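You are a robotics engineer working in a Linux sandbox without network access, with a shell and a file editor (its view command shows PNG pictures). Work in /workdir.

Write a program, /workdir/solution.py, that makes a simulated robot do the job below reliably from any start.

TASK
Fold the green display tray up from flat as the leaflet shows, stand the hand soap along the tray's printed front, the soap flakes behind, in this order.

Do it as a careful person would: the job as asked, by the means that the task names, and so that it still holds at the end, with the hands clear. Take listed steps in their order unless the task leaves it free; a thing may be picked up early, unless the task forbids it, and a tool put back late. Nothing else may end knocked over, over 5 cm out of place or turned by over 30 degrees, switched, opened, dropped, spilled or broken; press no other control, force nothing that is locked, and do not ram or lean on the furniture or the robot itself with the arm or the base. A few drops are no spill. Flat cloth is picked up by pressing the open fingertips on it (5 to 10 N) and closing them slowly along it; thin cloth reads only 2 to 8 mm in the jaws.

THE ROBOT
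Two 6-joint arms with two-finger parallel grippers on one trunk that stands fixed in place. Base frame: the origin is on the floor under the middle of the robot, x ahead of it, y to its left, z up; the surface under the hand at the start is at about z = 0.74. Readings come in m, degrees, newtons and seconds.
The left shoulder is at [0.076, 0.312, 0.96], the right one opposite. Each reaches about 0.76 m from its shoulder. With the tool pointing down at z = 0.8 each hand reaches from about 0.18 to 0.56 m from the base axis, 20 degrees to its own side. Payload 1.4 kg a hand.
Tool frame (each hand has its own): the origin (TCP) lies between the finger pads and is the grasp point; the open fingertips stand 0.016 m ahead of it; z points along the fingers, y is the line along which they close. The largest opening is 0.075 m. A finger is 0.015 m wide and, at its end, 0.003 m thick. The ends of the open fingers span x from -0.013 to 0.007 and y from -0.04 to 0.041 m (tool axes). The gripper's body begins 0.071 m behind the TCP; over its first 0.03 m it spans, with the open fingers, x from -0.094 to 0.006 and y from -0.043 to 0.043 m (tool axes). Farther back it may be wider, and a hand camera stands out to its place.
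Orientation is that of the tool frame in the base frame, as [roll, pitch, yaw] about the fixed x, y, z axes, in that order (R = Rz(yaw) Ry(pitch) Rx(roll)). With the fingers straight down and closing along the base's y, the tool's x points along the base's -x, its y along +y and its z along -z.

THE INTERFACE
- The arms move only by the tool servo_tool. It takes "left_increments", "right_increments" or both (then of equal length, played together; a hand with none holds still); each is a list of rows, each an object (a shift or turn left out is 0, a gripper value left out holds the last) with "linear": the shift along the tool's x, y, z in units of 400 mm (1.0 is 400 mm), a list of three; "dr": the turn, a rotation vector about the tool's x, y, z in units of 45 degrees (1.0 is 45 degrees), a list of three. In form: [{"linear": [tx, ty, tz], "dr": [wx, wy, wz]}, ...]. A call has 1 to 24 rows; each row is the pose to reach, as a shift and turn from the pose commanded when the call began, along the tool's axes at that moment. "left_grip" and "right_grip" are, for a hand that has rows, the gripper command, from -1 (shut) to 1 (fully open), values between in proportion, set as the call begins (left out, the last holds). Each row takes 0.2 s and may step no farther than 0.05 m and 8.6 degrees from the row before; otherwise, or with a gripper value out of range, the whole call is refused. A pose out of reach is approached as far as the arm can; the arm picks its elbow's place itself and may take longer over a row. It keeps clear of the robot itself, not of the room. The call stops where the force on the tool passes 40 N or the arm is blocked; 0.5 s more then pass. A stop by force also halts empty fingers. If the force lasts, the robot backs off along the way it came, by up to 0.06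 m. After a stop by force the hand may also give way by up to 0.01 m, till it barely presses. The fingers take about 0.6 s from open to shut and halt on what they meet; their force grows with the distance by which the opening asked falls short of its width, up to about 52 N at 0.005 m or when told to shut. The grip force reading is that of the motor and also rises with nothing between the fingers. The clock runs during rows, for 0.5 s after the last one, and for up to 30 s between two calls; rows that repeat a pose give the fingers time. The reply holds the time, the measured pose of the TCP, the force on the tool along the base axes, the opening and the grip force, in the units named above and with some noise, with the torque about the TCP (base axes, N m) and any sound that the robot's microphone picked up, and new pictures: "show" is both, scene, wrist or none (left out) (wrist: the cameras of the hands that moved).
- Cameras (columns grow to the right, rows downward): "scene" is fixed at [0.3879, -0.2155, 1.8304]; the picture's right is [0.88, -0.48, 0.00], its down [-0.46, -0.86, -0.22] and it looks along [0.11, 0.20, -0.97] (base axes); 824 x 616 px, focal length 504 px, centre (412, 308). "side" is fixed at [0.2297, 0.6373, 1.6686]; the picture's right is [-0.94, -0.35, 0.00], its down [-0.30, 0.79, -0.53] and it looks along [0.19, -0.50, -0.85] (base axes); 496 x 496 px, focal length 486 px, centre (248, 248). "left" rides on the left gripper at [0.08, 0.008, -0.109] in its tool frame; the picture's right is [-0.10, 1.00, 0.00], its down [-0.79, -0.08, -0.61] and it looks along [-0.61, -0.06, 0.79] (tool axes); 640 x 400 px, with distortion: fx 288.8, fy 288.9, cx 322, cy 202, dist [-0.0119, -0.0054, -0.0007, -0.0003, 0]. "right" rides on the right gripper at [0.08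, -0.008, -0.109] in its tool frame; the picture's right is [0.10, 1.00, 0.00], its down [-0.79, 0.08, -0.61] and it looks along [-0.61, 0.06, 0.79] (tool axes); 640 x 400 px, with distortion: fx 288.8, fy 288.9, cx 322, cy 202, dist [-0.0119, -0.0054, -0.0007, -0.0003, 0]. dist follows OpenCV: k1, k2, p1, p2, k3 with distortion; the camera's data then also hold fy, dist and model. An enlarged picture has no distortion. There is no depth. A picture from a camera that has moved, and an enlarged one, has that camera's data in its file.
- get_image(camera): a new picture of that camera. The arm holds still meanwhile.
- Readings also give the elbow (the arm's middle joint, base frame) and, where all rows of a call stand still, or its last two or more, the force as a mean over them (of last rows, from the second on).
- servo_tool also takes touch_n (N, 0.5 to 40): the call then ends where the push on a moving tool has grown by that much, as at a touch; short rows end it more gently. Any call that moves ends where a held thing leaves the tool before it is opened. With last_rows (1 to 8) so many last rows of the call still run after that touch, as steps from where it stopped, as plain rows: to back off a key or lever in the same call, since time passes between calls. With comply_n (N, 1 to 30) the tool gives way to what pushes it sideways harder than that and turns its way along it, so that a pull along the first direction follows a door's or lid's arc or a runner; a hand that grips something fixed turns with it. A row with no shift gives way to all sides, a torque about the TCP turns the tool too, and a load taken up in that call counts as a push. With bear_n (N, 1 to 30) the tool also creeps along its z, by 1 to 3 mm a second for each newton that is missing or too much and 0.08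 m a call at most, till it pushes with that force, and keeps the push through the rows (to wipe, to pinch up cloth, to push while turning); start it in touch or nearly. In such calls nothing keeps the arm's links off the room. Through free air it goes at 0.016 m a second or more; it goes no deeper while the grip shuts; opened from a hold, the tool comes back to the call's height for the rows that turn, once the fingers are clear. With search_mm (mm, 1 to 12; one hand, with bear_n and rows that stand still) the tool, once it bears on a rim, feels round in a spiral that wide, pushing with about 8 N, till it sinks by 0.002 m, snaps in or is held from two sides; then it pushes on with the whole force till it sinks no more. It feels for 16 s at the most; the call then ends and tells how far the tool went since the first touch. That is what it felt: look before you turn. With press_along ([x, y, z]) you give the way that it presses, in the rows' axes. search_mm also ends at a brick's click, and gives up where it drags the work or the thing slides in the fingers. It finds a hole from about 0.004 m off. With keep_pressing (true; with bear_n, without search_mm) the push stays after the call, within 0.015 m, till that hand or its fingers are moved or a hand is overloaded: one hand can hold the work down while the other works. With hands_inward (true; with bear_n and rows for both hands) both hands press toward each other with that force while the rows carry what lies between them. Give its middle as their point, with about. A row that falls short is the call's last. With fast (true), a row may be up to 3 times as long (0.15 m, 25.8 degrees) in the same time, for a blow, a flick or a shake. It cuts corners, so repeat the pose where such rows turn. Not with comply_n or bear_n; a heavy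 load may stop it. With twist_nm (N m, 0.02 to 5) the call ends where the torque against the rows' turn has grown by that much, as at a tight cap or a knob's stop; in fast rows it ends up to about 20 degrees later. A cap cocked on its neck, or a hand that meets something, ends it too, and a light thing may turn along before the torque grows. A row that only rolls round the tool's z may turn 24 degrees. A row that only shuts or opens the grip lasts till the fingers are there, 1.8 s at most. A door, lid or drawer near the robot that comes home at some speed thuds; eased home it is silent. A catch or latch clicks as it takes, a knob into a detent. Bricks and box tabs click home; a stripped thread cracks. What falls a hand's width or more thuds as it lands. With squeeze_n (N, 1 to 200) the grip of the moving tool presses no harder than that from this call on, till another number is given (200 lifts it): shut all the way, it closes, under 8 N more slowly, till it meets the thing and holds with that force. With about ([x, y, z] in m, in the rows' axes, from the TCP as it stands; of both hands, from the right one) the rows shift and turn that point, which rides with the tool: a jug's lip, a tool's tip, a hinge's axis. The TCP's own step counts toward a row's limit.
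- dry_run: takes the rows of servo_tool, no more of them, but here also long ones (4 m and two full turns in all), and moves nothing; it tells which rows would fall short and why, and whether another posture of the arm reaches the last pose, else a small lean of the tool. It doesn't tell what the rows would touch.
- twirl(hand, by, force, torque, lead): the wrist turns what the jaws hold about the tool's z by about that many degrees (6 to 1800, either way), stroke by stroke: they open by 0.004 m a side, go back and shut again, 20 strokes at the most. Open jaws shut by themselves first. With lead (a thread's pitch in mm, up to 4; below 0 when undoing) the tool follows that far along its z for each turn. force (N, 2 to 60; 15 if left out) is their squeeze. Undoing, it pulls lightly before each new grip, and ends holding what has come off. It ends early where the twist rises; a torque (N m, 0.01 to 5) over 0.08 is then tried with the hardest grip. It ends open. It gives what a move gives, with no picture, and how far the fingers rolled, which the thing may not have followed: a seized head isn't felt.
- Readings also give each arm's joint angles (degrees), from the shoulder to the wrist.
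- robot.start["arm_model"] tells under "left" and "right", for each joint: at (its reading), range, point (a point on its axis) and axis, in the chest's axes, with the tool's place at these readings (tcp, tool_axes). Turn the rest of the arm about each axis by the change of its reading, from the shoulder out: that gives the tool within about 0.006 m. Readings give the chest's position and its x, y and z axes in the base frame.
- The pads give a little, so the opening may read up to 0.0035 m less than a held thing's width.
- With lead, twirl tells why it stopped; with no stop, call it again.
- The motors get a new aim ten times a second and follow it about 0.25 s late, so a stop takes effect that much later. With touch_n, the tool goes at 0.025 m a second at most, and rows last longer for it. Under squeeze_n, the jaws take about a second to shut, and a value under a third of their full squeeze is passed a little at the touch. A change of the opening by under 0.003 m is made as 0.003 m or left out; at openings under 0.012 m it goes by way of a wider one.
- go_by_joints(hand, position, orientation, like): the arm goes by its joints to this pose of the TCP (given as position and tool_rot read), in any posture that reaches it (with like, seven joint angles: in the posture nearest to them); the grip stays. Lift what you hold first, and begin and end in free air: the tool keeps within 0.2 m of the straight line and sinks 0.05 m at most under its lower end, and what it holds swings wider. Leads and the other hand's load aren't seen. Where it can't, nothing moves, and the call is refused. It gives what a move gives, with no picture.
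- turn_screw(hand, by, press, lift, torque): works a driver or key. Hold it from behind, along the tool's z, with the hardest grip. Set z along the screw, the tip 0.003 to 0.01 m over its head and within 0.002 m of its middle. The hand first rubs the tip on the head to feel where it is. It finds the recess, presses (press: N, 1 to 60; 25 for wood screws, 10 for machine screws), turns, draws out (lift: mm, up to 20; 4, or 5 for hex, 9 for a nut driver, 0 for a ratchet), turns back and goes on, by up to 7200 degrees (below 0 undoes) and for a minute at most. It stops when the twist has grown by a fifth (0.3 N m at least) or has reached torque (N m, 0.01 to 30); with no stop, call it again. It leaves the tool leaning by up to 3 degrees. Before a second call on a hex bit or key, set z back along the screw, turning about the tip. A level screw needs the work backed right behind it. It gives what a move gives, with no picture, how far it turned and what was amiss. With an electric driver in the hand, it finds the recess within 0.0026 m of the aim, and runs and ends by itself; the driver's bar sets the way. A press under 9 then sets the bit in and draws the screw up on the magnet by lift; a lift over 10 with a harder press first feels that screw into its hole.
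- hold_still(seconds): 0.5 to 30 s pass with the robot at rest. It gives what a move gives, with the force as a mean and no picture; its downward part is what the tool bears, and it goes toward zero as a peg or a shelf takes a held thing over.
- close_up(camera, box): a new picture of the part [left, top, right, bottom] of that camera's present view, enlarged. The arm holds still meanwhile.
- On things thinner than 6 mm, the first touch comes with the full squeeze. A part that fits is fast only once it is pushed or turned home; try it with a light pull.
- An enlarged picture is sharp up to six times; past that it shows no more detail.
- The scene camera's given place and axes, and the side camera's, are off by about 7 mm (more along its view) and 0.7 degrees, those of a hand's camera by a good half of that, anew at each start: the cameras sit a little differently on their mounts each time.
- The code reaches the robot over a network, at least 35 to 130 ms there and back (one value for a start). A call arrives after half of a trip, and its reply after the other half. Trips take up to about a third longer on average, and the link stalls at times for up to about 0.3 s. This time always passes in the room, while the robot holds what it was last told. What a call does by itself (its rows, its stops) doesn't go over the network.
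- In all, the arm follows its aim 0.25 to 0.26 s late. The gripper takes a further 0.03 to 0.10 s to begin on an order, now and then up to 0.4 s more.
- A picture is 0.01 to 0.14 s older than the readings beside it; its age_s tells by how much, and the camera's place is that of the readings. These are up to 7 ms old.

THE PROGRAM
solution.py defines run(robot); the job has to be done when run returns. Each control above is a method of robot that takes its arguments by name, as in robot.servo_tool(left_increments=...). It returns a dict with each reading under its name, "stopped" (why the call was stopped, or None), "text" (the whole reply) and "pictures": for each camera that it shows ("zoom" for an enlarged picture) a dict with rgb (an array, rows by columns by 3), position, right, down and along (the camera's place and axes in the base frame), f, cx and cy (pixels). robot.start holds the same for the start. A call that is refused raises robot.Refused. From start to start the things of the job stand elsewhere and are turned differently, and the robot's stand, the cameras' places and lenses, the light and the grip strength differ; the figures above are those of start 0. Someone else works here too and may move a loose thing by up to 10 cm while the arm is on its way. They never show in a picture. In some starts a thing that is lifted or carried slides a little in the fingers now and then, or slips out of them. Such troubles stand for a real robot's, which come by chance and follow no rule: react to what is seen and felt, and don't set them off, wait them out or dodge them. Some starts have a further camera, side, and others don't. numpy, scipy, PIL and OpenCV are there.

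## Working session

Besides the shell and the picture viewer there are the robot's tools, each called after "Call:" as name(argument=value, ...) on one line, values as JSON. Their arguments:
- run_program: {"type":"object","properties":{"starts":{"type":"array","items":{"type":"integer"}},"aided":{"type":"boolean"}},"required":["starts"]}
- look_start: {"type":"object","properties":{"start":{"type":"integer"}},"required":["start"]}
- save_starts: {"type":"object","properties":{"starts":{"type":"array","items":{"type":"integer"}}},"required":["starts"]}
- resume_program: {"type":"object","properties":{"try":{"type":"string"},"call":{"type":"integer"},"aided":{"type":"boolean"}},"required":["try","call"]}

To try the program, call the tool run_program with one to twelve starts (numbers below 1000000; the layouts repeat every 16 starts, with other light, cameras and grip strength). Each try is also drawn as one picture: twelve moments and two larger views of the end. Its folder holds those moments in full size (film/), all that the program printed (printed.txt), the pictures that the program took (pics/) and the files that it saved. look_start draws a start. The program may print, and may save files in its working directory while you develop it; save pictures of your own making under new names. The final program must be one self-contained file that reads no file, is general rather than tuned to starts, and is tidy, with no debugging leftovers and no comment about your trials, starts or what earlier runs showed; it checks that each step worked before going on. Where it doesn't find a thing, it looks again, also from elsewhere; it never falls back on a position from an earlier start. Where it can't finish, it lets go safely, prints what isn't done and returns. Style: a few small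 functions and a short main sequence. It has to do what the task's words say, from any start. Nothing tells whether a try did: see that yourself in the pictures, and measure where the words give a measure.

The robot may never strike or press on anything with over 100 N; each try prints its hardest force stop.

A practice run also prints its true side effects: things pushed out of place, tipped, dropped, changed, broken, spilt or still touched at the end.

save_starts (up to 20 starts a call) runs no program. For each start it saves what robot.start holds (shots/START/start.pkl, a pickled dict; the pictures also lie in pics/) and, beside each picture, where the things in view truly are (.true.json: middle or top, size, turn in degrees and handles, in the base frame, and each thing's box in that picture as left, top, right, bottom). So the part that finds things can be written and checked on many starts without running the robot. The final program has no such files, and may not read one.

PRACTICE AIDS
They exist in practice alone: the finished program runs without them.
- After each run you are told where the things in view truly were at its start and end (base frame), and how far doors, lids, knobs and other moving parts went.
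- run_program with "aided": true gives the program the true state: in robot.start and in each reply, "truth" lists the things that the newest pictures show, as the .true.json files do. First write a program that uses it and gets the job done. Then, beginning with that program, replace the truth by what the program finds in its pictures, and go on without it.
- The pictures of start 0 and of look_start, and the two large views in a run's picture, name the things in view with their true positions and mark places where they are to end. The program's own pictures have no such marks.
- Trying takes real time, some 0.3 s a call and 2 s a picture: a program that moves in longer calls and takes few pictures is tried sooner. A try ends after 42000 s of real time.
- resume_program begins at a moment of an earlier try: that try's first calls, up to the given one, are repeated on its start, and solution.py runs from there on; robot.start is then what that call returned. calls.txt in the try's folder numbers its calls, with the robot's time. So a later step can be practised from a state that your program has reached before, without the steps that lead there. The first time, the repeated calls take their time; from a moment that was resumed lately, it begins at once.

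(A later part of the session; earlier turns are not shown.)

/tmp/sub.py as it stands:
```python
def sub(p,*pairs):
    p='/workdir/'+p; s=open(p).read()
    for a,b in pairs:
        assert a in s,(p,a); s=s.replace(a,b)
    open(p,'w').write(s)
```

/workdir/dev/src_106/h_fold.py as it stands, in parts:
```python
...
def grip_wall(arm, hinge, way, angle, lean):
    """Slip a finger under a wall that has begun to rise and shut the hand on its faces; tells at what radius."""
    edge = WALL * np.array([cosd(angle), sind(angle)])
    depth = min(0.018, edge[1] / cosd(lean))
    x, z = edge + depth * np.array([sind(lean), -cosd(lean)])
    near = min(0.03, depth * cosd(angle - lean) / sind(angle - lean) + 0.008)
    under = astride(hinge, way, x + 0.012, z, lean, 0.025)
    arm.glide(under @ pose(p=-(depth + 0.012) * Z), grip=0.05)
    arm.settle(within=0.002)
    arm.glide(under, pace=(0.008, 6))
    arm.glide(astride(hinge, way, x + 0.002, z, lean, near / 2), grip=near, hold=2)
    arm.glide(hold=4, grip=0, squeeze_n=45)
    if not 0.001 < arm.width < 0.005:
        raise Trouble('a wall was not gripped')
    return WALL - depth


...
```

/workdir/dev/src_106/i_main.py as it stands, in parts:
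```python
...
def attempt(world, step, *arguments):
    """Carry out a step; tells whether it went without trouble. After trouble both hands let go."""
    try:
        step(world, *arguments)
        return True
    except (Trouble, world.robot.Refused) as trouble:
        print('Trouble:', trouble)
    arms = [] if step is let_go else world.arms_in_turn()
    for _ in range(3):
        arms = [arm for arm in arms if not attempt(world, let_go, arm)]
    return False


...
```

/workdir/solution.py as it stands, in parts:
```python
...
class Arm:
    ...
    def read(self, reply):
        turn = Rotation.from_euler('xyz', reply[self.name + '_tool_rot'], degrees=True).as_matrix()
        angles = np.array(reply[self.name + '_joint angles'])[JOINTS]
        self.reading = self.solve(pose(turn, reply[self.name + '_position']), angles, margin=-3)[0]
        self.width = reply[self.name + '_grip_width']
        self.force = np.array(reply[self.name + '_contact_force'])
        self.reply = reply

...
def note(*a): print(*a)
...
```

```bash
cd /workdir && python3 - <<'E'
import sys; sys.path.insert(0,'dev')
from sub import sub
sub('src/h_fold.py',("if not 0.001 < arm.width < 0.005:","if not 0.001 < arm.width < 0.008:"))
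sub('src/i_main.py',("except (Trouble, world.robot.Refused) as trouble:","except (Trouble, ValueError, world.robot.Refused) as trouble:"))
E
cat > mkfinal.sh <<'E'
#!/bin/bash
cd /workdir; cat src/*.py | grep -v '^ *note(' > solution.py; python3 -c "exec(open('solution.py').read())"; wc -l solution.py; md5sum solution.py
E
chmod +x mkfinal.sh; ./mkfinal.sh; cp solution.py keep/final_107.py; grep -n "note\b" solution.py; awk 'length>120{c++} END{print c" long lines"}' solution.py; python3 -m pyflakes solution.py 2>&1 | head; for d in runs/107_* runs/101_* runs/106_*; do rm -f $d/c*.png; done; du -sh runs; ./mk.sh
```

```text
1833 solution.py
70c8de2baf95dcb61260149bb7df3eca  solution.py
11 long lines
python3.13: No module named pyflakes
235M	runs
```

Call:
run_program(starts=[140,141,142,143,144,145,146,147,149,153,154,157], aided=true)

```text
start 140: the program ran to its end; ended at 1729 s after 798 calls; force stops 0; side effects: none; picture: runs/108_start140/film.png
truly, at the start (base frame, m): green display tray middle [0.451, -0.103, 0.741], turned 107.0 degrees; hand soap box middle [0.424, 0.277, 0.78], turned -45.0 degrees; hand soap box middle [0.553, 0.211, 0.78], turned 27.0 degrees; hand soap box middle [0.559, 0.118, 0.78], turned -78.0 degrees; soap flakes box middle [0.478, -0.506, 0.802], turned -36.0 degrees; soap flakes box middle [0.543, -0.374, 0.802], turned -57.0 degrees; green display tray left back ear middle [0.407, -0.255, 0.741], turned to 0.0 degrees (shut 90.0, open 0.0); green display tray right inner wall middle [0.394, 0.083, 0.741], turned to 0.0 degrees (shut 90.0, open 0.0); green display tray left inner wall middle [0.508, -0.289, 0.741], turned to 0.0 degrees (shut 90.0, open 0.0)
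truly, at the end (base frame, m): green display tray middle [0.378, -0.004, 0.741], turned 90.0 degrees; hand soap box middle [0.411, -0.069, 0.783], turned -90.0 degrees; hand soap box middle [0.412, 0.06, 0.783], turned -90.0 degrees; hand soap box middle [0.41, -0.006, 0.783], turned -90.0 degrees; soap flakes box middle [0.354, 0.047, 0.805], turned 90.0 degrees; soap flakes box middle [0.35, -0.055, 0.805], turned 91.0 degrees; green display tray left wall top middle [0.378, -0.109, 0.795], turned to 88.4 degrees (shut 90.0, open 0.0); green display tray right wall top middle [0.378, 0.102, 0.794], turned to 89.4 degrees (shut 90.0, open 0.0); green display tray left outer wall middle [0.378, -0.112, 0.768], turned to 89.5 degrees (shut 90.0, open 0.0); green display tray left back ear middle [0.344, -0.109, 0.767], turned to 89.5 degrees (shut 90.0, open 0.0); green display tray left inner wall middle [0.378, -0.105, 0.769], turned to 90.8 degrees (shut 90.0, open 0.0); green display tray right back ear middle [0.344, 0.101, 0.767], turned to 89.5 degrees (shut 90.0, open 0.0); green display tray right outer wall middle [0.378, 0.105, 0.768], turned to 89.5 degrees (shut 90.0, open 0.0); green display tray right inner wall middle [0.378, 0.098, 0.768], turned to 89.8 degrees (shut 90.0, open 0.0); green display tray left front ear middle [0.413, -0.109, 0.767], turned to 89.5 degrees (shut 90.0, open 0.0); green display tray right front ear middle [0.413, 0.101, 0.767], turned to 89.5 degrees (shut 90.0, open 0.0)
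truly, parts that move: green display tray left back ear turns from 90 (shut) to 0 (open) degrees: 0 at the start, -3.8 to 165.5 on the way, 89.5 at the end; green display tray right inner wall turns from 90 (shut) to 0 (open) degrees: 0 at the start, 0 to 108.7 on the way, 89.8 at the end; green display tray left inner wall turns from 90 (shut) to 0 (open) degrees: 0 at the start, -0.2 to 138.9 on the way, 90.8 at the end; green display tray right wall top turns from 90 (shut) to 0 (open) degrees: 0 at the start, -0.3 to 89.7 on the way, 89.4 at the end; green display tray right front ear turns from 90 (shut) to 0 (open) degrees: 0 at the start, -7.5 to 170 on the way, 89.5 at the end; green display tray right outer wall turns from 90 (shut) to 0 (open) degrees: 0 at the start, -0.1 to 89.9 on the way, 89.5 at the end; green display tray right back ear turns from 90 (shut) to 0 (open) degrees: 0 at the start, -3.8 to 166.8 on the way, 89.5 at the end; green display tray left wall top turns from 90 (shut) to 0 (open) degrees: 0 at the start, -3.9 to 89.8 on the way, 88.4 at the end
The tray is folded and filled.

start 141: the program ran to its end; ended at 1780 s after 808 calls; force stops 0; side effects: none; picture: runs/108_start141/film.png
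truly, at the start (base frame, m): green display tray middle [0.462, 0.059, 0.741], turned -24.0 degrees; hand soap box middle [0.632, 0.325, 0.78], turned 54.0 degrees; hand soap box middle [0.399, 0.346, 0.78], turned -80.0 degrees; hand soap box middle [0.516, 0.289, 0.78], turned -154.0 degrees; soap flakes box middle [0.387, -0.252, 0.802], turned 140.0 degrees; soap flakes box middle [0.71, -0.388, 0.802], turned 78.0 degrees; green display tray front wall middle [0.426, -0.022, 0.741], turned to 0.0 degrees (shut 90.0, open 0.0); green display tray left front ear middle [0.306, 0.034, 0.741], turned to 0.0 degrees (shut 90.0, open 0.0); green display tray left outer wall middle [0.339, 0.114, 0.741], turned to 0.0 degrees (shut 90.0, open 0.0); green display tray right front ear middle [0.547, -0.075, 0.741], turned to 0.0 degrees (shut 90.0, open 0.0); green display tray left wall top middle [0.311, 0.126, 0.741], turned to -0.0 degrees (shut 90.0, open 0.0); green display tray left inner wall middle [0.285, 0.138, 0.741], turned to -0.0 degrees (shut 90.0, open 0.0); green display tray right outer wall middle [0.585, 0.003, 0.741], turned to 0.0 degrees (shut 90.0, open 0.0); green display tray left back ear middle [0.377, 0.192, 0.741], turned to 0.0 degrees (shut 90.0, open 0.0); green display tray back wall middle [0.498, 0.139, 0.741], turned to 0.0 degrees (shut 90.0, open 0.0); green display tray right wall top middle [0.612, -0.009, 0.741], turned to 0.0 degrees (shut 90.0, open 0.0)
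truly, at the end (base frame, m): green display tray middle [0.384, -0.003, 0.741], turned -90.0 degrees; hand soap box middle [0.351, -0.07, 0.783], turned -90.0 degrees; hand soap box middle [0.35, -0.008, 0.783], turned 90.0 degrees; hand soap box middle [0.35, 0.064, 0.783], turned 90.0 degrees; soap flakes box middle [0.412, 0.049, 0.805], turned -90.0 degrees; soap flakes box middle [0.41, -0.054, 0.805], turned 89.0 degrees; green display tray right wall top middle [0.384, -0.108, 0.794], turned to 95.0 degrees (shut 90.0, open 0.0); green display tray left wall top middle [0.384, 0.102, 0.794], turned to 93.6 degrees (shut 90.0, open 0.0); green display tray right front ear middle [0.349, -0.108, 0.767], turned to 89.5 degrees (shut 90.0, open 0.0); green display tray right outer wall middle [0.384, -0.111, 0.768], turned to 89.5 degrees (shut 90.0, open 0.0); green display tray left front ear middle [0.349, 0.102, 0.767], turned to 89.5 degrees (shut 90.0, open 0.0); green display tray left outer wall middle [0.384, 0.106, 0.768], turned to 89.5 degrees (shut 90.0, open 0.0); green display tray right inner wall middle [0.384, -0.104, 0.768], turned to 84.2 degrees (shut 90.0, open 0.0); green display tray left inner wall middle [0.384, 0.099, 0.768], turned to 85.7 degrees (shut 90.0, open 0.0); green display tray right back ear middle [0.418, -0.108, 0.767], turned to 89.5 degrees (shut 90.0, open 0.0); green display tray left back ear middle [0.418, 0.102, 0.767], turned to 89.5 degrees (shut 90.0, open 0.0)
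truly, parts that move: green display tray front wall turns from 90 (shut) to 0 (open) degrees: 0 at the start, 0 to 138.2 on the way, 90.1 at the end; green display tray left front ear turns from 90 (shut) to 0 (open) degrees: 0 at the start, -5 to 172 on the way, 89.5 at the end; green display tray left outer wall turns from 90 (shut) to 0 (open) degrees: 0 at the start, -0.1 to 89.8 on the way, 89.5 at the end; green display tray right front ear turns from 90 (shut) to 0 (open) degrees: 0 at the start, -5 to 172 on the way, 89.5 at the end; green display tray left wall top turns from 90 (shut) to 0 (open) degrees: -0 at the start, -0.4 to 95 on the way, 93.6 at the end; green display tray left inner wall turns from 90 (shut) to 0 (open) degrees: -0 at the start, -0.2 to 107.1 on the way, 85.7 at the end; green display tray right outer wall turns from 90 (shut) to 0 (open) degrees: 0 at the start, -0.1 to 89.5 on the way, 89.5 at the end; green display tray left back ear turns from 90 (shut) to 0 (open) degrees: 0 at the start, -7.4 to 172 on the way, 89.5 at the end
The tray is folded and filled.

start 142: the program ran to its end; ended at 2427 s after 1031 calls; force stops 0; side effects: none; picture: runs/108_start142/film.png
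truly, at the start (base frame, m): green display tray middle [0.359, 0.011, 0.741], turned -83.0 degrees; hand soap box middle [0.284, 0.316, 0.78], turned 111.0 degrees; hand soap box middle [0.41, 0.311, 0.78], turned 145.0 degrees; hand soap box middle [0.567, 0.06, 0.78], turned -123.0 degrees; soap flakes box middle [0.417, -0.349, 0.802], turned 19.0 degrees; soap flakes box middle [0.512, -0.206, 0.802], turned -102.0 degrees; green display tray left inner wall middle [0.334, 0.204, 0.741], turned to 0.0 degrees (shut 90.0, open 0.0); green display tray left wall top middle [0.337, 0.175, 0.741], turned to 0.0 degrees (shut 90.0, open 0.0); green display tray left outer wall middle [0.341, 0.145, 0.741], turned to 0.0 degrees (shut 90.0, open 0.0); green display tray left back ear middle [0.428, 0.153, 0.741], turned to 0.0 degrees (shut 90.0, open 0.0); green display tray left front ear middle [0.256, 0.131, 0.741], turned to 0.0 degrees (shut 90.0, open 0.0); green display tray right front ear middle [0.29, -0.131, 0.741], turned to 0.0 degrees (shut 90.0, open 0.0); green display tray right wall top middle [0.38, -0.152, 0.741], turned to 0.0 degrees (shut 90.0, open 0.0); green display tray right outer wall middle [0.376, -0.123, 0.741], turned to 0.0 degrees (shut 90.0, open 0.0); green display tray right inner wall middle [0.384, -0.181, 0.741], turned to 0.0 degrees (shut 90.0, open 0.0); green display tray back wall middle [0.446, 0.023, 0.741], turned to 0.0 degrees (shut 90.0, open 0.0)
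truly, at the end (base frame, m): green display tray middle [0.403, -0.006, 0.741], turned -94.0 degrees; hand soap box middle [0.365, -0.071, 0.783], turned 86.0 degrees; hand soap box middle [0.369, -0.008, 0.783], turned 86.0 degrees; hand soap box middle [0.373, 0.062, 0.783], turned -94.0 degrees; soap flakes box middle [0.434, 0.043, 0.805], turned 86.0 degrees; soap flakes box middle [0.432, -0.052, 0.805], turned -94.0 degrees; green display tray right wall top middle [0.396, -0.111, 0.794], turned to 89.1 degrees (shut 90.0, open 0.0); green display tray left wall top middle [0.409, 0.1, 0.794], turned to 92.4 degrees (shut 90.0, open 0.0); green display tray right outer wall middle [0.396, -0.114, 0.768], turned to 89.5 degrees (shut 90.0, open 0.0); green display tray right front ear middle [0.362, -0.108, 0.767], turned to 89.5 degrees (shut 90.0, open 0.0); green display tray left front ear middle [0.375, 0.102, 0.767], turned to 89.5 degrees (shut 90.0, open 0.0); green display tray right inner wall middle [0.397, -0.107, 0.768], turned to 90.1 degrees (shut 90.0, open 0.0); green display tray left outer wall middle [0.41, 0.103, 0.768], turned to 89.5 degrees (shut 90.0, open 0.0); green display tray left inner wall middle [0.409, 0.096, 0.768], turned to 86.8 degrees (shut 90.0, open 0.0); green display tray right back ear middle [0.431, -0.113, 0.767], turned to 89.5 degrees (shut 90.0, open 0.0); green display tray left back ear middle [0.444, 0.097, 0.767], turned to 89.5 degrees (shut 90.0, open 0.0)
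truly, parts that move: green display tray left inner wall turns from 90 (shut) to 0 (open) degrees: 0 at the start, 0 to 123.8 on the way, 86.8 at the end; green display tray left wall top turns from 90 (shut) to 0 (open) degrees: 0 at the start, -0.3 to 92.6 on the way, 92.4 at the end; green display tray left outer wall turns from 90 (shut) to 0 (open) degrees: 0 at the start, -0.1 to 90.5 on the way, 89.5 at the end; green display tray left back ear turns from 90 (shut) to 0 (open) degrees: 0 at the start, -7.4 to 172 on the way, 89.5 at the end; green display tray left front ear turns from 90 (shut) to 0 (open) degrees: 0 at the start, -3.4 to 172 on the way, 89.5 at the end; green display tray right front ear turns from 90 (shut) to 0 (open) degrees: 0 at the start, -3.4 to 172 on the way, 89.5 at the end; green display tray right wall top turns from 90 (shut) to 0 (open) degrees: 0 at the start, -0.3 to 90.2 on the way, 89.1 at the end; green display tray right outer wall turns from 90 (shut) to 0 (open) degrees: 0 at the start, -0.1 to 89.7 on the way, 89.5 at the end
The tray is folded and filled.

start 143: the program ran to its end; ended at 1914 s after 894 calls; force stops 1, the hardest at 40 N; side effects: none; picture: runs/108_start143/film.png
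truly, at the start (base frame, m): green display tray middle [0.507, 0.066, 0.741], turned -83.0 degrees; hand soap box middle [0.41, 0.359, 0.78], turned -51.0 degrees; hand soap box middle [0.72, 0.381, 0.78], turned 63.0 degrees; hand soap box middle [0.563, 0.344, 0.78], turned -78.0 degrees; soap flakes box middle [0.4, -0.234, 0.802], turned 6.0 degrees; soap flakes box middle [0.571, -0.243, 0.802], turned 60.0 degrees; green display tray left inner wall middle [0.484, 0.259, 0.741], turned to 0.0 degrees (shut 90.0, open 0.0); green display tray left wall top middle [0.487, 0.23, 0.741], turned to 0.0 degrees (shut 90.0, open 0.0); green display tray left front ear middle [0.405, 0.187, 0.741], turned to 0.0 degrees (shut 90.0, open 0.0); green display tray left outer wall middle [0.491, 0.2, 0.741], turned to 0.0 degrees (shut 90.0, open 0.0)
truly, at the end (base frame, m): green display tray middle [0.395, -0.005, 0.741], turned -94.0 degrees; hand soap box middle [0.362, -0.005, 0.783], turned 85.0 degrees; hand soap box middle [0.359, -0.067, 0.783], turned -95.0 degrees; hand soap box middle [0.367, 0.062, 0.783], turned 86.0 degrees; soap flakes box middle [0.426, 0.044, 0.805], turned 86.0 degrees; soap flakes box middle [0.417, -0.059, 0.805], turned 86.0 degrees; green display tray right wall top middle [0.388, -0.11, 0.794], turned to 93.6 degrees (shut 90.0, open 0.0); green display tray left wall top middle [0.403, 0.1, 0.794], turned to 92.3 degrees (shut 90.0, open 0.0); green display tray right outer wall middle [0.387, -0.113, 0.768], turned to 89.5 degrees (shut 90.0, open 0.0); green display tray left front ear middle [0.368, 0.102, 0.767], turned to 89.5 degrees (shut 90.0, open 0.0); green display tray right front ear middle [0.353, -0.107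, 0.767], turned to 89.5 degrees (shut 90.0, open 0.0); green display tray left outer wall middle [0.403, 0.103, 0.768], turned to 89.5 degrees (shut 90.0, open 0.0); green display tray right inner wall middle [0.388, -0.106, 0.768], turned to 85.6 degrees (shut 90.0, open 0.0); green display tray left inner wall middle [0.402, 0.096, 0.768], turned to 86.9 degrees (shut 90.0, open 0.0); green display tray right back ear middle [0.422, -0.112, 0.767], turned to 89.5 degrees (shut 90.0, open 0.0); green display tray left back ear middle [0.437, 0.097, 0.767], turned to 89.5 degrees (shut 90.0, open 0.0)
truly, parts that move: green display tray left inner wall turns from 90 (shut) to 0 (open) degrees: 0 at the start, 0 to 109.6 on the way, 86.9 at the end; green display tray left wall top turns from 90 (shut) to 0 (open) degrees: 0 at the start, -0.4 to 93.5 on the way, 92.3 at the end; green display tray left front ear turns from 90 (shut) to 0 (open) degrees: 0 at the start, -3.7 to 168.8 on the way, 89.5 at the end; green display tray left outer wall turns from 90 (shut) to 0 (open) degrees: 0 at the start, -0.1 to 90.2 on the way, 89.5 at the end; green display tray left back ear turns from 90 (shut) to 0 (open) degrees: 0 at the start, -6.9 to 171.8 on the way, 89.5 at the end; green display tray front wall turns from 90 (shut) to 0 (open) degrees: 0 at the start, 0 to 137.4 on the way, 90 at the end; green display tray back wall turns from 90 (shut) to 0 (open) degrees: 0 at the start, 0 to 139.7 on the way, 89.4 at the end; green display tray right inner wall turns from 90 (shut) to 0 (open) degrees: 0 at the start, -0.4 to 106.8 on the way, 85.6 at the end
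The tray is folded and filled.

start 144: the program ran to its end; ended at 1892 s after 840 calls; force stops 0; side effects: none; picture: runs/108_start144/film.png
truly, at the start (base frame, m): green display tray middle [0.485, 0.008, 0.741], turned -120.0 degrees; hand soap box middle [0.682, 0.291, 0.78], turned 11.0 degrees; hand soap box middle [0.484, 0.297, 0.78], turned -78.0 degrees; hand soap box middle [0.463, 0.451, 0.78], turned 28.0 degrees; soap flakes box middle [0.411, -0.279, 0.802], turned 106.0 degrees; soap flakes box middle [0.633, -0.306, 0.802], turned 153.0 degrees; green display tray right front ear middle [0.344, -0.063, 0.741], turned to 0.0 degrees (shut 90.0, open 0.0); green display tray right inner wall middle [0.389, -0.16, 0.741], turned to 0.0 degrees (shut 90.0, open 0.0); green display tray right wall top middle [0.403, -0.135, 0.741], turned to 0.0 degrees (shut 90.0, open 0.0); green display tray right outer wall middle [0.418, -0.109, 0.741], turned to 0.0 degrees (shut 90.0, open 0.0); green display tray right back ear middle [0.495, -0.15, 0.741], turned to 0.0 degrees (shut 90.0, open 0.0); green display tray front wall middle [0.409, 0.052, 0.741], turned to 0.0 degrees (shut 90.0, open 0.0); green display tray back wall middle [0.562, -0.036, 0.741], turned to 0.0 degrees (shut 90.0, open 0.0); green display tray left front ear middle [0.476, 0.166, 0.741], turned to 0.0 degrees (shut 90.0, open 0.0); green display tray left outer wall middle [0.552, 0.125, 0.741], turned to 0.0 degrees (shut 90.0, open 0.0)
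truly, at the end (base frame, m): green display tray middle [0.422, -0.008, 0.741], turned -92.0 degrees; hand soap box middle [0.388, -0.008, 0.783], turned -93.0 degrees; hand soap box middle [0.391, 0.059, 0.783], turned 87.0 degrees; hand soap box middle [0.387, -0.075, 0.783], turned -92.0 degrees; soap flakes box middle [0.453, 0.038, 0.805], turned 86.0 degrees; soap flakes box middle [0.449, -0.061, 0.805], turned -93.0 degrees; green display tray right wall top middle [0.418, -0.113, 0.794], turned to 93.5 degrees (shut 90.0, open 0.0); green display tray left wall top middle [0.427, 0.097, 0.794], turned to 93.5 degrees (shut 90.0, open 0.0); green display tray right outer wall middle [0.417, -0.117, 0.768], turned to 89.5 degrees (shut 90.0, open 0.0); green display tray right front ear middle [0.383, -0.112, 0.767], turned to 89.5 degrees (shut 90.0, open 0.0); green display tray right inner wall middle [0.418, -0.109, 0.768], turned to 85.7 degrees (shut 90.0, open 0.0); green display tray left front ear middle [0.392, 0.098, 0.767], turned to 89.5 degrees (shut 90.0, open 0.0); green display tray left outer wall middle [0.427, 0.1, 0.768], turned to 89.5 degrees (shut 90.0, open 0.0); green display tray right back ear middle [0.452, -0.115, 0.767], turned to 89.5 degrees (shut 90.0, open 0.0); green display tray left inner wall middle [0.427, 0.093, 0.768], turned to 85.7 degrees (shut 90.0, open 0.0); green display tray left back ear middle [0.461, 0.095, 0.767], turned to 89.5 degrees (shut 90.0, open 0.0)
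truly, parts that move: green display tray right front ear turns from 90 (shut) to 0 (open) degrees: 0 at the start, -4 to 172 on the way, 89.5 at the end; green display tray right inner wall turns from 90 (shut) to 0 (open) degrees: 0 at the start, 0 to 106.1 on the way, 85.7 at the end; green display tray right wall top turns from 90 (shut) to 0 (open) degrees: 0 at the start, -0.4 to 98.1 on the way, 93.5 at the end; green display tray right outer wall turns from 90 (shut) to 0 (open) degrees: 0 at the start, -0.1 to 89.6 on the way, 89.5 at the end; green display tray right back ear turns from 90 (shut) to 0 (open) degrees: 0 at the start, -8 to 172 on the way, 89.5 at the end; green display tray front wall turns from 90 (shut) to 0 (open) degrees: 0 at the start, 0 to 137.6 on the way, 89.9 at the end; green display tray back wall turns from 90 (shut) to 0 (open) degrees: 0 at the start, 0 to 140.2 on the way, 89.4 at the end; green display tray left front ear turns from 90 (shut) to 0 (open) degrees: 0 at the start, -4 to 172 on the way, 89.5 at the end
The tray is folded and filled.

start 145: the program ran to its end; ended at 1891 s after 815 calls; force stops 1, the hardest at 40 N; side effects: none; picture: runs/108_start145/film.png
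truly, at the start (base frame, m): green display tray middle [0.293, 0.048, 0.741], turned -138.0 degrees; hand soap box middle [0.245, 0.416, 0.78], turned -104.0 degrees; hand soap box middle [0.329, 0.279, 0.78], turned -4.0 degrees; hand soap box middle [0.534, 0.371, 0.78], turned 176.0 degrees; soap flakes box middle [0.224, -0.219, 0.802], turned -6.0 degrees; soap flakes box middle [0.421, -0.243, 0.802], turned -35.0 degrees; green display tray right back ear middle [0.254, -0.105, 0.741], turned to 0.0 degrees (shut 90.0, open 0.0); green display tray back wall middle [0.353, -0.017, 0.741], turned to 0.0 degrees (shut 90.0, open 0.0); green display tray left front ear middle [0.332, 0.201, 0.741], turned to 0.0 degrees (shut 90.0, open 0.0); green display tray left outer wall middle [0.393, 0.139, 0.741], turned to 0.0 degrees (shut 90.0, open 0.0); green display tray left wall top middle [0.415, 0.159, 0.741], turned to 0.0 degrees (shut 90.0, open 0.0); green display tray left inner wall middle [0.437, 0.179, 0.741], turned to 0.0 degrees (shut 90.0, open 0.0); green display tray right outer wall middle [0.193, -0.043, 0.741], turned to 0.0 degrees (shut 90.0, open 0.0); green display tray right wall top middle [0.171, -0.063, 0.741], turned to 0.0 degrees (shut 90.0, open 0.0); green display tray front wall middle [0.234, 0.113, 0.741], turned to 0.0 degrees (shut 90.0, open 0.0); green display tray right inner wall middle [0.15, -0.083, 0.741], turned to 0.0 degrees (shut 90.0, open 0.0)
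truly, at the end (base frame, m): green display tray middle [0.377, 0.0, 0.741], turned -90.0 degrees; hand soap box middle [0.343, -0.002, 0.783], turned 90.0 degrees; hand soap box middle [0.343, -0.064, 0.783], turned -90.0 degrees; hand soap box middle [0.344, 0.067, 0.783], turned 90.0 degrees; soap flakes box middle [0.404, -0.05, 0.805], turned 89.0 degrees; soap flakes box middle [0.405, 0.051, 0.805], turned 90.0 degrees; green display tray left wall top middle [0.377, 0.106, 0.794], turned to 89.0 degrees (shut 90.0, open 0.0); green display tray right wall top middle [0.376, -0.105, 0.794], turned to 94.8 degrees (shut 90.0, open 0.0); green display tray left front ear middle [0.343, 0.106, 0.767], turned to 89.5 degrees (shut 90.0, open 0.0); green display tray left outer wall middle [0.377, 0.109, 0.768], turned to 89.5 degrees (shut 90.0, open 0.0); green display tray left inner wall middle [0.377, 0.102, 0.768], turned to 90.3 degrees (shut 90.0, open 0.0); green display tray right outer wall middle [0.376, -0.108, 0.768], turned to 89.5 degrees (shut 90.0, open 0.0); green display tray right inner wall middle [0.376, -0.101, 0.768], turned to 84.4 degrees (shut 90.0, open 0.0); green display tray left back ear middle [0.412, 0.105, 0.767], turned to 89.5 degrees (shut 90.0, open 0.0); green display tray right back ear middle [0.41, -0.105, 0.767], turned to 89.5 degrees (shut 90.0, open 0.0); green display tray front wall middle [0.315, 0.001, 0.768], turned to 90.0 degrees (shut 90.0, open 0.0)
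truly, parts that move: green display tray right back ear turns from 90 (shut) to 0 (open) degrees: 0 at the start, -7.9 to 162.1 on the way, 89.5 at the end; green display tray back wall turns from 90 (shut) to 0 (open) degrees: 0 at the start, 0 to 140.2 on the way, 89.4 at the end; green display tray left front ear turns from 90 (shut) to 0 (open) degrees: 0 at the start, -5 to 169.8 on the way, 89.5 at the end; green display tray left outer wall turns from 90 (shut) to 0 (open) degrees: 0 at the start, -0.1 to 89.9 on the way, 89.5 at the end; green display tray left wall top turns from 90 (shut) to 0 (open) degrees: 0 at the start, -0.5 to 89.6 on the way, 89 at the end; green display tray left inner wall turns from 90 (shut) to 0 (open) degrees: 0 at the start, 0 to 107.2 on the way, 90.3 at the end; green display tray right outer wall turns from 90 (shut) to 0 (open) degrees: 0 at the start, -0.1 to 90.2 on the way, 89.5 at the end; green display tray right wall top turns from 90 (shut) to 0 (open) degrees: 0 at the start, -0.3 to 98 on the way, 94.8 at the end
The tray is folded and filled.

start 146: the program ran to its end; ended at 1827 s after 814 calls; force stops 0; side effects: none; picture: runs/108_start146/film.png
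truly, at the start (base frame, m): green display tray middle [0.398, -0.09, 0.741], turned -134.0 degrees; hand soap box middle [0.374, 0.274, 0.78], turned -84.0 degrees; hand soap box middle [0.575, 0.324, 0.78], turned 49.0 degrees; hand soap box middle [0.267, 0.352, 0.78], turned -133.0 degrees; soap flakes box middle [0.313, -0.49, 0.802], turned 79.0 degrees; soap flakes box middle [0.432, -0.392, 0.802], turned -40.0 degrees; green display tray front wall middle [0.335, -0.029, 0.741], turned to 0.0 degrees (shut 90.0, open 0.0); green display tray left front ear middle [0.428, 0.065, 0.741], turned to 0.0 degrees (shut 90.0, open 0.0); green display tray right front ear middle [0.244, -0.124, 0.741], turned to 0.0 degrees (shut 90.0, open 0.0); green display tray left outer wall middle [0.492, 0.007, 0.741], turned to 0.0 degrees (shut 90.0, open 0.0); green display tray right outer wall middle [0.304, -0.187, 0.741], turned to 0.0 degrees (shut 90.0, open 0.0); green display tray left wall top middle [0.513, 0.029, 0.741], turned to 0.0 degrees (shut 90.0, open 0.0); green display tray right wall top middle [0.283, -0.208, 0.741], turned to 0.0 degrees (shut 90.0, open 0.0); green display tray left inner wall middle [0.533, 0.05, 0.741], turned to 0.0 degrees (shut 90.0, open 0.0); green display tray back wall middle [0.462, -0.151, 0.741], turned to 0.0 degrees (shut 90.0, open 0.0); green display tray right inner wall middle [0.263, -0.229, 0.741], turned to 0.0 degrees (shut 90.0, open 0.0)
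truly, at the end (base frame, m): green display tray middle [0.382, -0.009, 0.741], turned -90.0 degrees; hand soap box middle [0.348, -0.012, 0.783], turned 90.0 degrees; hand soap box middle [0.35, -0.074, 0.783], turned -90.0 degrees; hand soap box middle [0.349, 0.057, 0.783], turned 90.0 degrees; soap flakes box middle [0.41, -0.06, 0.805], turned 89.0 degrees; soap flakes box middle [0.412, 0.042, 0.805], turned 89.0 degrees; green display tray right wall top middle [0.382, -0.114, 0.794], turned to 93.7 degrees (shut 90.0, open 0.0); green display tray left wall top middle [0.382, 0.096, 0.795], turned to 88.2 degrees (shut 90.0, open 0.0); green display tray right outer wall middle [0.382, -0.117, 0.768], turned to 89.5 degrees (shut 90.0, open 0.0); green display tray right front ear middle [0.347, -0.114, 0.767], turned to 89.5 degrees (shut 90.0, open 0.0); green display tray left outer wall middle [0.382, 0.1, 0.768], turned to 89.5 degrees (shut 90.0, open 0.0); green display tray left front ear middle [0.348, 0.096, 0.767], turned to 89.5 degrees (shut 90.0, open 0.0); green display tray right inner wall middle [0.382, -0.11, 0.768], turned to 85.5 degrees (shut 90.0, open 0.0); green display tray left inner wall middle [0.382, 0.093, 0.769], turned to 91.1 degrees (shut 90.0, open 0.0); green display tray right back ear middle [0.416, -0.114, 0.767], turned to 89.5 degrees (shut 90.0, open 0.0); green display tray left back ear middle [0.417, 0.096, 0.767], turned to 89.5 degrees (shut 90.0, open 0.0)
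truly, parts that move: green display tray front wall turns from 90 (shut) to 0 (open) degrees: 0 at the start, 0 to 138.4 on the way, 90.2 at the end; green display tray left front ear turns from 90 (shut) to 0 (open) degrees: 0 at the start, -5.2 to 171.9 on the way, 89.5 at the end; green display tray right front ear turns from 90 (shut) to 0 (open) degrees: 0 at the start, -5.2 to 172 on the way, 89.5 at the end; green display tray left outer wall turns from 90 (shut) to 0 (open) degrees: 0 at the start, -0.1 to 90.5 on the way, 89.5 at the end; green display tray right outer wall turns from 90 (shut) to 0 (open) degrees: 0 at the start, -0.1 to 89.6 on the way, 89.5 at the end; green display tray left wall top turns from 90 (shut) to 0 (open) degrees: 0 at the start, -0.3 to 89.6 on the way, 88.2 at the end; green display tray right wall top turns from 90 (shut) to 0 (open) degrees: 0 at the start, -0.3 to 95.1 on the way, 93.7 at the end; green display tray left inner wall turns from 90 (shut) to 0 (open) degrees: 0 at the start, 0 to 126.3 on the way, 91.1 at the end
The tray is folded and filled.

start 147: the program ran to its end; ended at 1944 s after 858 calls; force stops 0; side effects: none; picture: runs/108_start147/film.png
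truly, at the start (base frame, m): green display tray middle [0.453, -0.136, 0.741], turned 52.0 degrees; hand soap box middle [0.331, 0.129, 0.78], turned -178.0 degrees; hand soap box middle [0.495, 0.319, 0.78], turned -72.0 degrees; hand soap box middle [0.412, 0.243, 0.78], turned -175.0 degrees; soap flakes box middle [0.554, -0.442, 0.802], turned -125.0 degrees; soap flakes box middle [0.334, -0.47, 0.802], turned 17.0 degrees; green display tray right back ear middle [0.467, 0.022, 0.741], turned to 0.0 degrees (shut 90.0, open 0.0); green display tray left wall top middle [0.351, -0.265, 0.741], turned to 0.0 degrees (shut 90.0, open 0.0); green display tray left inner wall middle [0.332, -0.288, 0.741], turned to 0.0 degrees (shut 90.0, open 0.0); green display tray left outer wall middle [0.369, -0.242, 0.741], turned to 0.0 degrees (shut 90.0, open 0.0); green display tray left back ear middle [0.303, -0.186, 0.741], turned to 0.0 degrees (shut 90.0, open 0.0); green display tray back wall middle [0.384, -0.081, 0.741], turned to 0.0 degrees (shut 90.0, open 0.0); green display tray left front ear middle [0.439, -0.293, 0.741], turned to 0.0 degrees (shut 90.0, open 0.0); green display tray right outer wall middle [0.537, -0.03, 0.741], turned to 0.0 degrees (shut 90.0, open 0.0); green display tray right wall top middle [0.555, -0.006, 0.741], turned to 0.0 degrees (shut 90.0, open 0.0); green display tray right inner wall middle [0.573, 0.017, 0.741], turned to 0.0 degrees (shut 90.0, open 0.0)
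truly, at the end (base frame, m): green display tray middle [0.396, -0.009, 0.741], turned 90.0 degrees; hand soap box middle [0.43, -0.078, 0.783], turned 90.0 degrees; hand soap box middle [0.431, 0.054, 0.783], turned 90.0 degrees; hand soap box middle [0.43, -0.015, 0.783], turned 90.0 degrees; soap flakes box middle [0.37, 0.04, 0.805], turned -90.0 degrees; soap flakes box middle [0.369, -0.061, 0.805], turned 90.0 degrees; green display tray right wall top middle [0.397, 0.096, 0.794], turned to 92.5 degrees (shut 90.0, open 0.0); green display tray left wall top middle [0.396, -0.115, 0.794], turned to 93.6 degrees (shut 90.0, open 0.0); green display tray right outer wall middle [0.397, 0.099, 0.768], turned to 89.5 degrees (shut 90.0, open 0.0); green display tray right back ear middle [0.363, 0.096, 0.767], turned to 89.5 degrees (shut 90.0, open 0.0); green display tray right inner wall middle [0.397, 0.092, 0.768], turned to 86.8 degrees (shut 90.0, open 0.0); green display tray left back ear middle [0.362, -0.114, 0.767], turned to 89.5 degrees (shut 90.0, open 0.0); green display tray left outer wall middle [0.396, -0.118, 0.768], turned to 89.5 degrees (shut 90.0, open 0.0); green display tray right front ear middle [0.431, 0.096, 0.767], turned to 89.5 degrees (shut 90.0, open 0.0); green display tray left inner wall middle [0.396, -0.111, 0.768], turned to 85.6 degrees (shut 90.0, open 0.0); green display tray left front ear middle [0.431, -0.115, 0.767], turned to 89.5 degrees (shut 90.0, open 0.0)
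truly, parts that move: green display tray right back ear turns from 90 (shut) to 0 (open) degrees: 0 at the start, -4 to 172 on the way, 89.5 at the end; green display tray left wall top turns from 90 (shut) to 0 (open) degrees: 0 at the start, -0.3 to 98 on the way, 93.6 at the end; green display tray left inner wall turns from 90 (shut) to 0 (open) degrees: 0 at the start, 0 to 108.3 on the way, 85.6 at the end; green display tray left outer wall turns from 90 (shut) to 0 (open) degrees: 0 at the start, -0.4 to 89.8 on the way, 89.5 at the end; green display tray left back ear turns from 90 (shut) to 0 (open) degrees: 0 at the start, -4 to 172 on the way, 89.5 at the end; green display tray back wall turns from 90 (shut) to 0 (open) degrees: 0 at the start, 0 to 137.6 on the way, 90.3 at the end; green display tray left front ear turns from 90 (shut) to 0 (open) degrees: 0 at the start, -7.3 to 172 on the way, 89.5 at the end; green display tray right outer wall turns from 90 (shut) to 0 (open) degrees: 0 at the start, -0.1 to 89.7 on the way, 89.5 at the end
The tray is folded and filled.

start 149: the program ran to its end; ended at 2232 s after 992 calls; force stops 1, the hardest at 40 N; side effects: none; picture: runs/108_start149/film.png
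truly, at the start (base frame, m): green display tray middle [0.484, 0.096, 0.741], turned -95.0 degrees; hand soap box middle [0.556, 0.49, 0.78], turned -2.0 degrees; hand soap box middle [0.672, 0.389, 0.78], turned 81.0 degrees; hand soap box middle [0.625, 0.278, 0.78], turned 4.0 degrees; soap flakes box middle [0.449, -0.255, 0.802], turned -98.0 degrees; soap flakes box middle [0.698, -0.195, 0.802], turned 97.0 degrees; green display tray right front ear middle [0.387, -0.029, 0.741], turned to 0.0 degrees (shut 90.0, open 0.0); green display tray right inner wall middle [0.469, -0.098, 0.741], turned to 0.0 degrees (shut 90.0, open 0.0); green display tray right wall top middle [0.471, -0.068, 0.741], turned to 0.0 degrees (shut 90.0, open 0.0); green display tray left front ear middle [0.408, 0.234, 0.741], turned to 0.0 degrees (shut 90.0, open 0.0); green display tray right outer wall middle [0.473, -0.039, 0.741], turned to 0.0 degrees (shut 90.0, open 0.0); green display tray front wall middle [0.396, 0.103, 0.741], turned to 0.0 degrees (shut 90.0, open 0.0); green display tray left outer wall middle [0.495, 0.231, 0.741], turned to 0.0 degrees (shut 90.0, open 0.0); green display tray left wall top middle [0.497, 0.26, 0.741], turned to 0.0 degrees (shut 90.0, open 0.0); green display tray left inner wall middle [0.499, 0.29, 0.741], turned to 0.0 degrees (shut 90.0, open 0.0); green display tray right back ear middle [0.56, -0.042, 0.741], turned to 0.0 degrees (shut 90.0, open 0.0)
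truly, at the end (base frame, m): green display tray middle [0.403, -0.005, 0.741], turned -87.0 degrees; hand soap box middle [0.375, -0.01, 0.783], turned -88.0 degrees; hand soap box middle [0.373, -0.074, 0.783], turned -87.0 degrees; hand soap box middle [0.366, 0.055, 0.783], turned -86.0 degrees; soap flakes box middle [0.43, 0.047, 0.805], turned -88.0 degrees; soap flakes box middle [0.433, -0.055, 0.805], turned 92.0 degrees; green display tray left wall top middle [0.397, 0.1, 0.794], turned to 92.6 degrees (shut 90.0, open 0.0); green display tray right wall top middle [0.409, -0.11, 0.794], turned to 90.9 degrees (shut 90.0, open 0.0); green display tray left outer wall middle [0.396, 0.103, 0.768], turned to 89.5 degrees (shut 90.0, open 0.0); green display tray left front ear middle [0.362, 0.098, 0.767], turned to 89.5 degrees (shut 90.0, open 0.0); green display tray left inner wall middle [0.397, 0.096, 0.768], turned to 86.6 degrees (shut 90.0, open 0.0); green display tray left back ear middle [0.431, 0.102, 0.767], turned to 89.5 degrees (shut 90.0, open 0.0); green display tray right front ear middle [0.374, -0.112, 0.767], turned to 89.5 degrees (shut 90.0, open 0.0); green display tray right outer wall middle [0.409, -0.113, 0.768], turned to 89.5 degrees (shut 90.0, open 0.0); green display tray right inner wall middle [0.408, -0.106, 0.768], turned to 88.3 degrees (shut 90.0, open 0.0); green display tray right back ear middle [0.443, -0.108, 0.767], turned to 89.5 degrees (shut 90.0, open 0.0)
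truly, parts that move: green display tray right front ear turns from 90 (shut) to 0 (open) degrees: 0 at the start, -5.1 to 172 on the way, 89.5 at the end; green display tray right inner wall turns from 90 (shut) to 0 (open) degrees: 0 at the start, -0.1 to 100.8 on the way, 88.3 at the end; green display tray right wall top turns from 90 (shut) to 0 (open) degrees: 0 at the start, -0.2 to 91 on the way, 90.9 at the end; green display tray left front ear turns from 90 (shut) to 0 (open) degrees: 0 at the start, -5.1 to 172 on the way, 89.5 at the end; green display tray right outer wall turns from 90 (shut) to 0 (open) degrees: 0 at the start, -0.1 to 89.9 on the way, 89.5 at the end; green display tray front wall turns from 90 (shut) to 0 (open) degrees: 0 at the start, 0 to 138.3 on the way, 89.9 at the end; green display tray left outer wall turns from 90 (shut) to 0 (open) degrees: 0 at the start, -0.1 to 90.5 on the way, 89.5 at the end; green display tray left wall top turns from 90 (shut) to 0 (open) degrees: 0 at the start, -0.4 to 94 on the way, 92.6 at the end
The tray is folded and filled.

start 153: the program ran to its end; ended at 1881 s after 826 calls; force stops 0; side effects: none; picture: runs/108_start153/film.png
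truly, at the start (base frame, m): green display tray middle [0.363, 0.035, 0.741], turned -83.0 degrees; hand soap box middle [0.301, 0.449, 0.78], turned 45.0 degrees; hand soap box middle [0.436, 0.372, 0.78], turned 161.0 degrees; hand soap box middle [0.543, 0.295, 0.78], turned -22.0 degrees; soap flakes box middle [0.421, -0.271, 0.802], turned 110.0 degrees; soap flakes box middle [0.526, -0.168, 0.802], turned -174.0 degrees; green display tray right front ear middle [0.293, -0.107, 0.741], turned to 0.0 degrees (shut 90.0, open 0.0); green display tray right outer wall middle [0.379, -0.1, 0.741], turned to 0.0 degrees (shut 90.0, open 0.0); green display tray right wall top middle [0.383, -0.129, 0.741], turned to 0.0 degrees (shut 90.0, open 0.0); green display tray right inner wall middle [0.386, -0.158, 0.741], turned to 0.0 degrees (shut 90.0, open 0.0); green display tray front wall middle [0.276, 0.024, 0.741], turned to 0.0 degrees (shut 90.0, open 0.0); green display tray right back ear middle [0.465, -0.087, 0.741], turned to 0.0 degrees (shut 90.0, open 0.0); green display tray left front ear middle [0.262, 0.156, 0.741], turned to 0.0 degrees (shut 90.0, open 0.0); green display tray left outer wall middle [0.348, 0.169, 0.741], turned to 0.0 degrees (shut 90.0, open 0.0); green display tray left wall top middle [0.344, 0.198, 0.741], turned to 0.0 degrees (shut 90.0, open 0.0); green display tray left inner wall middle [0.341, 0.227, 0.741], turned to 0.0 degrees (shut 90.0, open 0.0)
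truly, at the end (base frame, m): green display tray middle [0.375, 0.003, 0.741], turned -89.0 degrees; hand soap box middle [0.342, -0.002, 0.783], turned -89.0 degrees; hand soap box middle [0.344, -0.065, 0.783], turned 91.0 degrees; hand soap box middle [0.34, 0.068, 0.783], turned -88.0 degrees; soap flakes box middle [0.401, 0.055, 0.805], turned 91.0 degrees; soap flakes box middle [0.405, -0.043, 0.805], turned -89.0 degrees; green display tray right wall top middle [0.377, -0.102, 0.795], turned to 88.5 degrees (shut 90.0, open 0.0); green display tray left wall top middle [0.373, 0.109, 0.794], turned to 90.1 degrees (shut 90.0, open 0.0); green display tray right front ear middle [0.343, -0.102, 0.767], turned to 89.5 degrees (shut 90.0, open 0.0); green display tray right outer wall middle [0.377, -0.105, 0.768], turned to 89.5 degrees (shut 90.0, open 0.0); green display tray left outer wall middle [0.373, 0.112, 0.768], turned to 89.5 degrees (shut 90.0, open 0.0); green display tray left front ear middle [0.338, 0.108, 0.767], turned to 89.5 degrees (shut 90.0, open 0.0); green display tray right inner wall middle [0.377, -0.098, 0.769], turned to 90.7 degrees (shut 90.0, open 0.0); green display tray left inner wall middle [0.373, 0.105, 0.768], turned to 89.1 degrees (shut 90.0, open 0.0); green display tray right back ear middle [0.412, -0.101, 0.767], turned to 89.5 degrees (shut 90.0, open 0.0); green display tray left back ear middle [0.407, 0.109, 0.767], turned to 89.5 degrees (shut 90.0, open 0.0)
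truly, parts that move: green display tray right front ear turns from 90 (shut) to 0 (open) degrees: 0 at the start, -3.5 to 172 on the way, 89.5 at the end; green display tray right outer wall turns from 90 (shut) to 0 (open) degrees: 0 at the start, -0.2 to 90.6 on the way, 89.5 at the end; green display tray right wall top turns from 90 (shut) to 0 (open) degrees: 0 at the start, -0.3 to 89.8 on the way, 88.5 at the end; green display tray right inner wall turns from 90 (shut) to 0 (open) degrees: 0 at the start, 0 to 129.8 on the way, 90.7 at the end; green display tray front wall turns from 90 (shut) to 0 (open) degrees: 0 at the start, 0 to 137.2 on the way, 90.3 at the end; green display tray right back ear turns from 90 (shut) to 0 (open) degrees: 0 at the start, -7.2 to 172 on the way, 89.5 at the end; green display tray left front ear turns from 90 (shut) to 0 (open) degrees: 0 at the start, -3.5 to 172 on the way, 89.5 at the end; green display tray left outer wall turns from 90 (shut) to 0 (open) degrees: 0 at the start, -0.1 to 89.8 on the way, 89.5 at the end
The tray is folded and filled.

start 154: the program ran to its end; ended at 3288 s after 1372 calls; force stops 1, the hardest at 40 N; side effects: none; picture: runs/108_start154/film.png
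truly, at the start (base frame, m): green display tray middle [0.355, 0.002, 0.741], turned 105.0 degrees; hand soap box middle [0.447, 0.439, 0.78], turned -80.0 degrees; hand soap box middle [0.263, 0.311, 0.78], turned 17.0 degrees; hand soap box middle [0.411, 0.234, 0.78], turned 113.0 degrees; soap flakes box middle [0.563, -0.036, 0.802], turned 62.0 degrees; soap flakes box middle [0.333, -0.319, 0.802], turned -144.0 degrees; green display tray right inner wall middle [0.306, 0.19, 0.741], turned to 0.0 degrees (shut 90.0, open 0.0); green display tray right wall top middle [0.313, 0.162, 0.741], turned to 0.0 degrees (shut 90.0, open 0.0); green display tray left back ear middle [0.305, -0.148, 0.741], turned to 0.0 degrees (shut 90.0, open 0.0); green display tray right outer wall middle [0.321, 0.133, 0.741], turned to 0.0 degrees (shut 90.0, open 0.0); green display tray right front ear middle [0.405, 0.152, 0.741], turned to 0.0 degrees (shut 90.0, open 0.0); green display tray left outer wall middle [0.39, -0.128, 0.741], turned to 0.0 degrees (shut 90.0, open 0.0); green display tray back wall middle [0.27, -0.02, 0.741], turned to 0.0 degrees (shut 90.0, open 0.0); green display tray left wall top middle [0.397, -0.157, 0.741], turned to 0.0 degrees (shut 90.0, open 0.0); green display tray left inner wall middle [0.405, -0.186, 0.741], turned to 0.0 degrees (shut 90.0, open 0.0); green display tray right back ear middle [0.238, 0.108, 0.741], turned to 0.0 degrees (shut 90.0, open 0.0)
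truly, at the end (base frame, m): green display tray middle [0.378, -0.001, 0.741], turned 89.0 degrees; hand soap box middle [0.412, 0.063, 0.783], turned 89.0 degrees; hand soap box middle [0.411, -0.07, 0.783], turned -91.0 degrees; hand soap box middle [0.412, -0.008, 0.783], turned 89.0 degrees; soap flakes box middle [0.35, -0.049, 0.805], turned 89.0 degrees; soap flakes box middle [0.352, 0.046, 0.805], turned -91.0 degrees; green display tray left wall top middle [0.377, -0.106, 0.794], turned to 93.7 degrees (shut 90.0, open 0.0); green display tray left front ear middle [0.411, -0.107, 0.767], turned to 89.5 degrees (shut 90.0, open 0.0); green display tray left outer wall middle [0.376, -0.11, 0.768], turned to 89.5 degrees (shut 90.0, open 0.0); green display tray left inner wall middle [0.377, -0.103, 0.768], turned to 85.6 degrees (shut 90.0, open 0.0); green display tray right wall top middle [0.38, 0.104, 0.794], turned to 93.5 degrees (shut 90.0, open 0.0); green display tray left back ear middle [0.342, -0.106, 0.767], turned to 89.5 degrees (shut 90.0, open 0.0); green display tray right outer wall middle [0.38, 0.107, 0.768], turned to 89.5 degrees (shut 90.0, open 0.0); green display tray right front ear middle [0.414, 0.103, 0.767], turned to 89.5 degrees (shut 90.0, open 0.0); green display tray right inner wall middle [0.38, 0.1, 0.768], turned to 85.7 degrees (shut 90.0, open 0.0); green display tray right back ear middle [0.345, 0.104, 0.767], turned to 89.5 degrees (shut 90.0, open 0.0)
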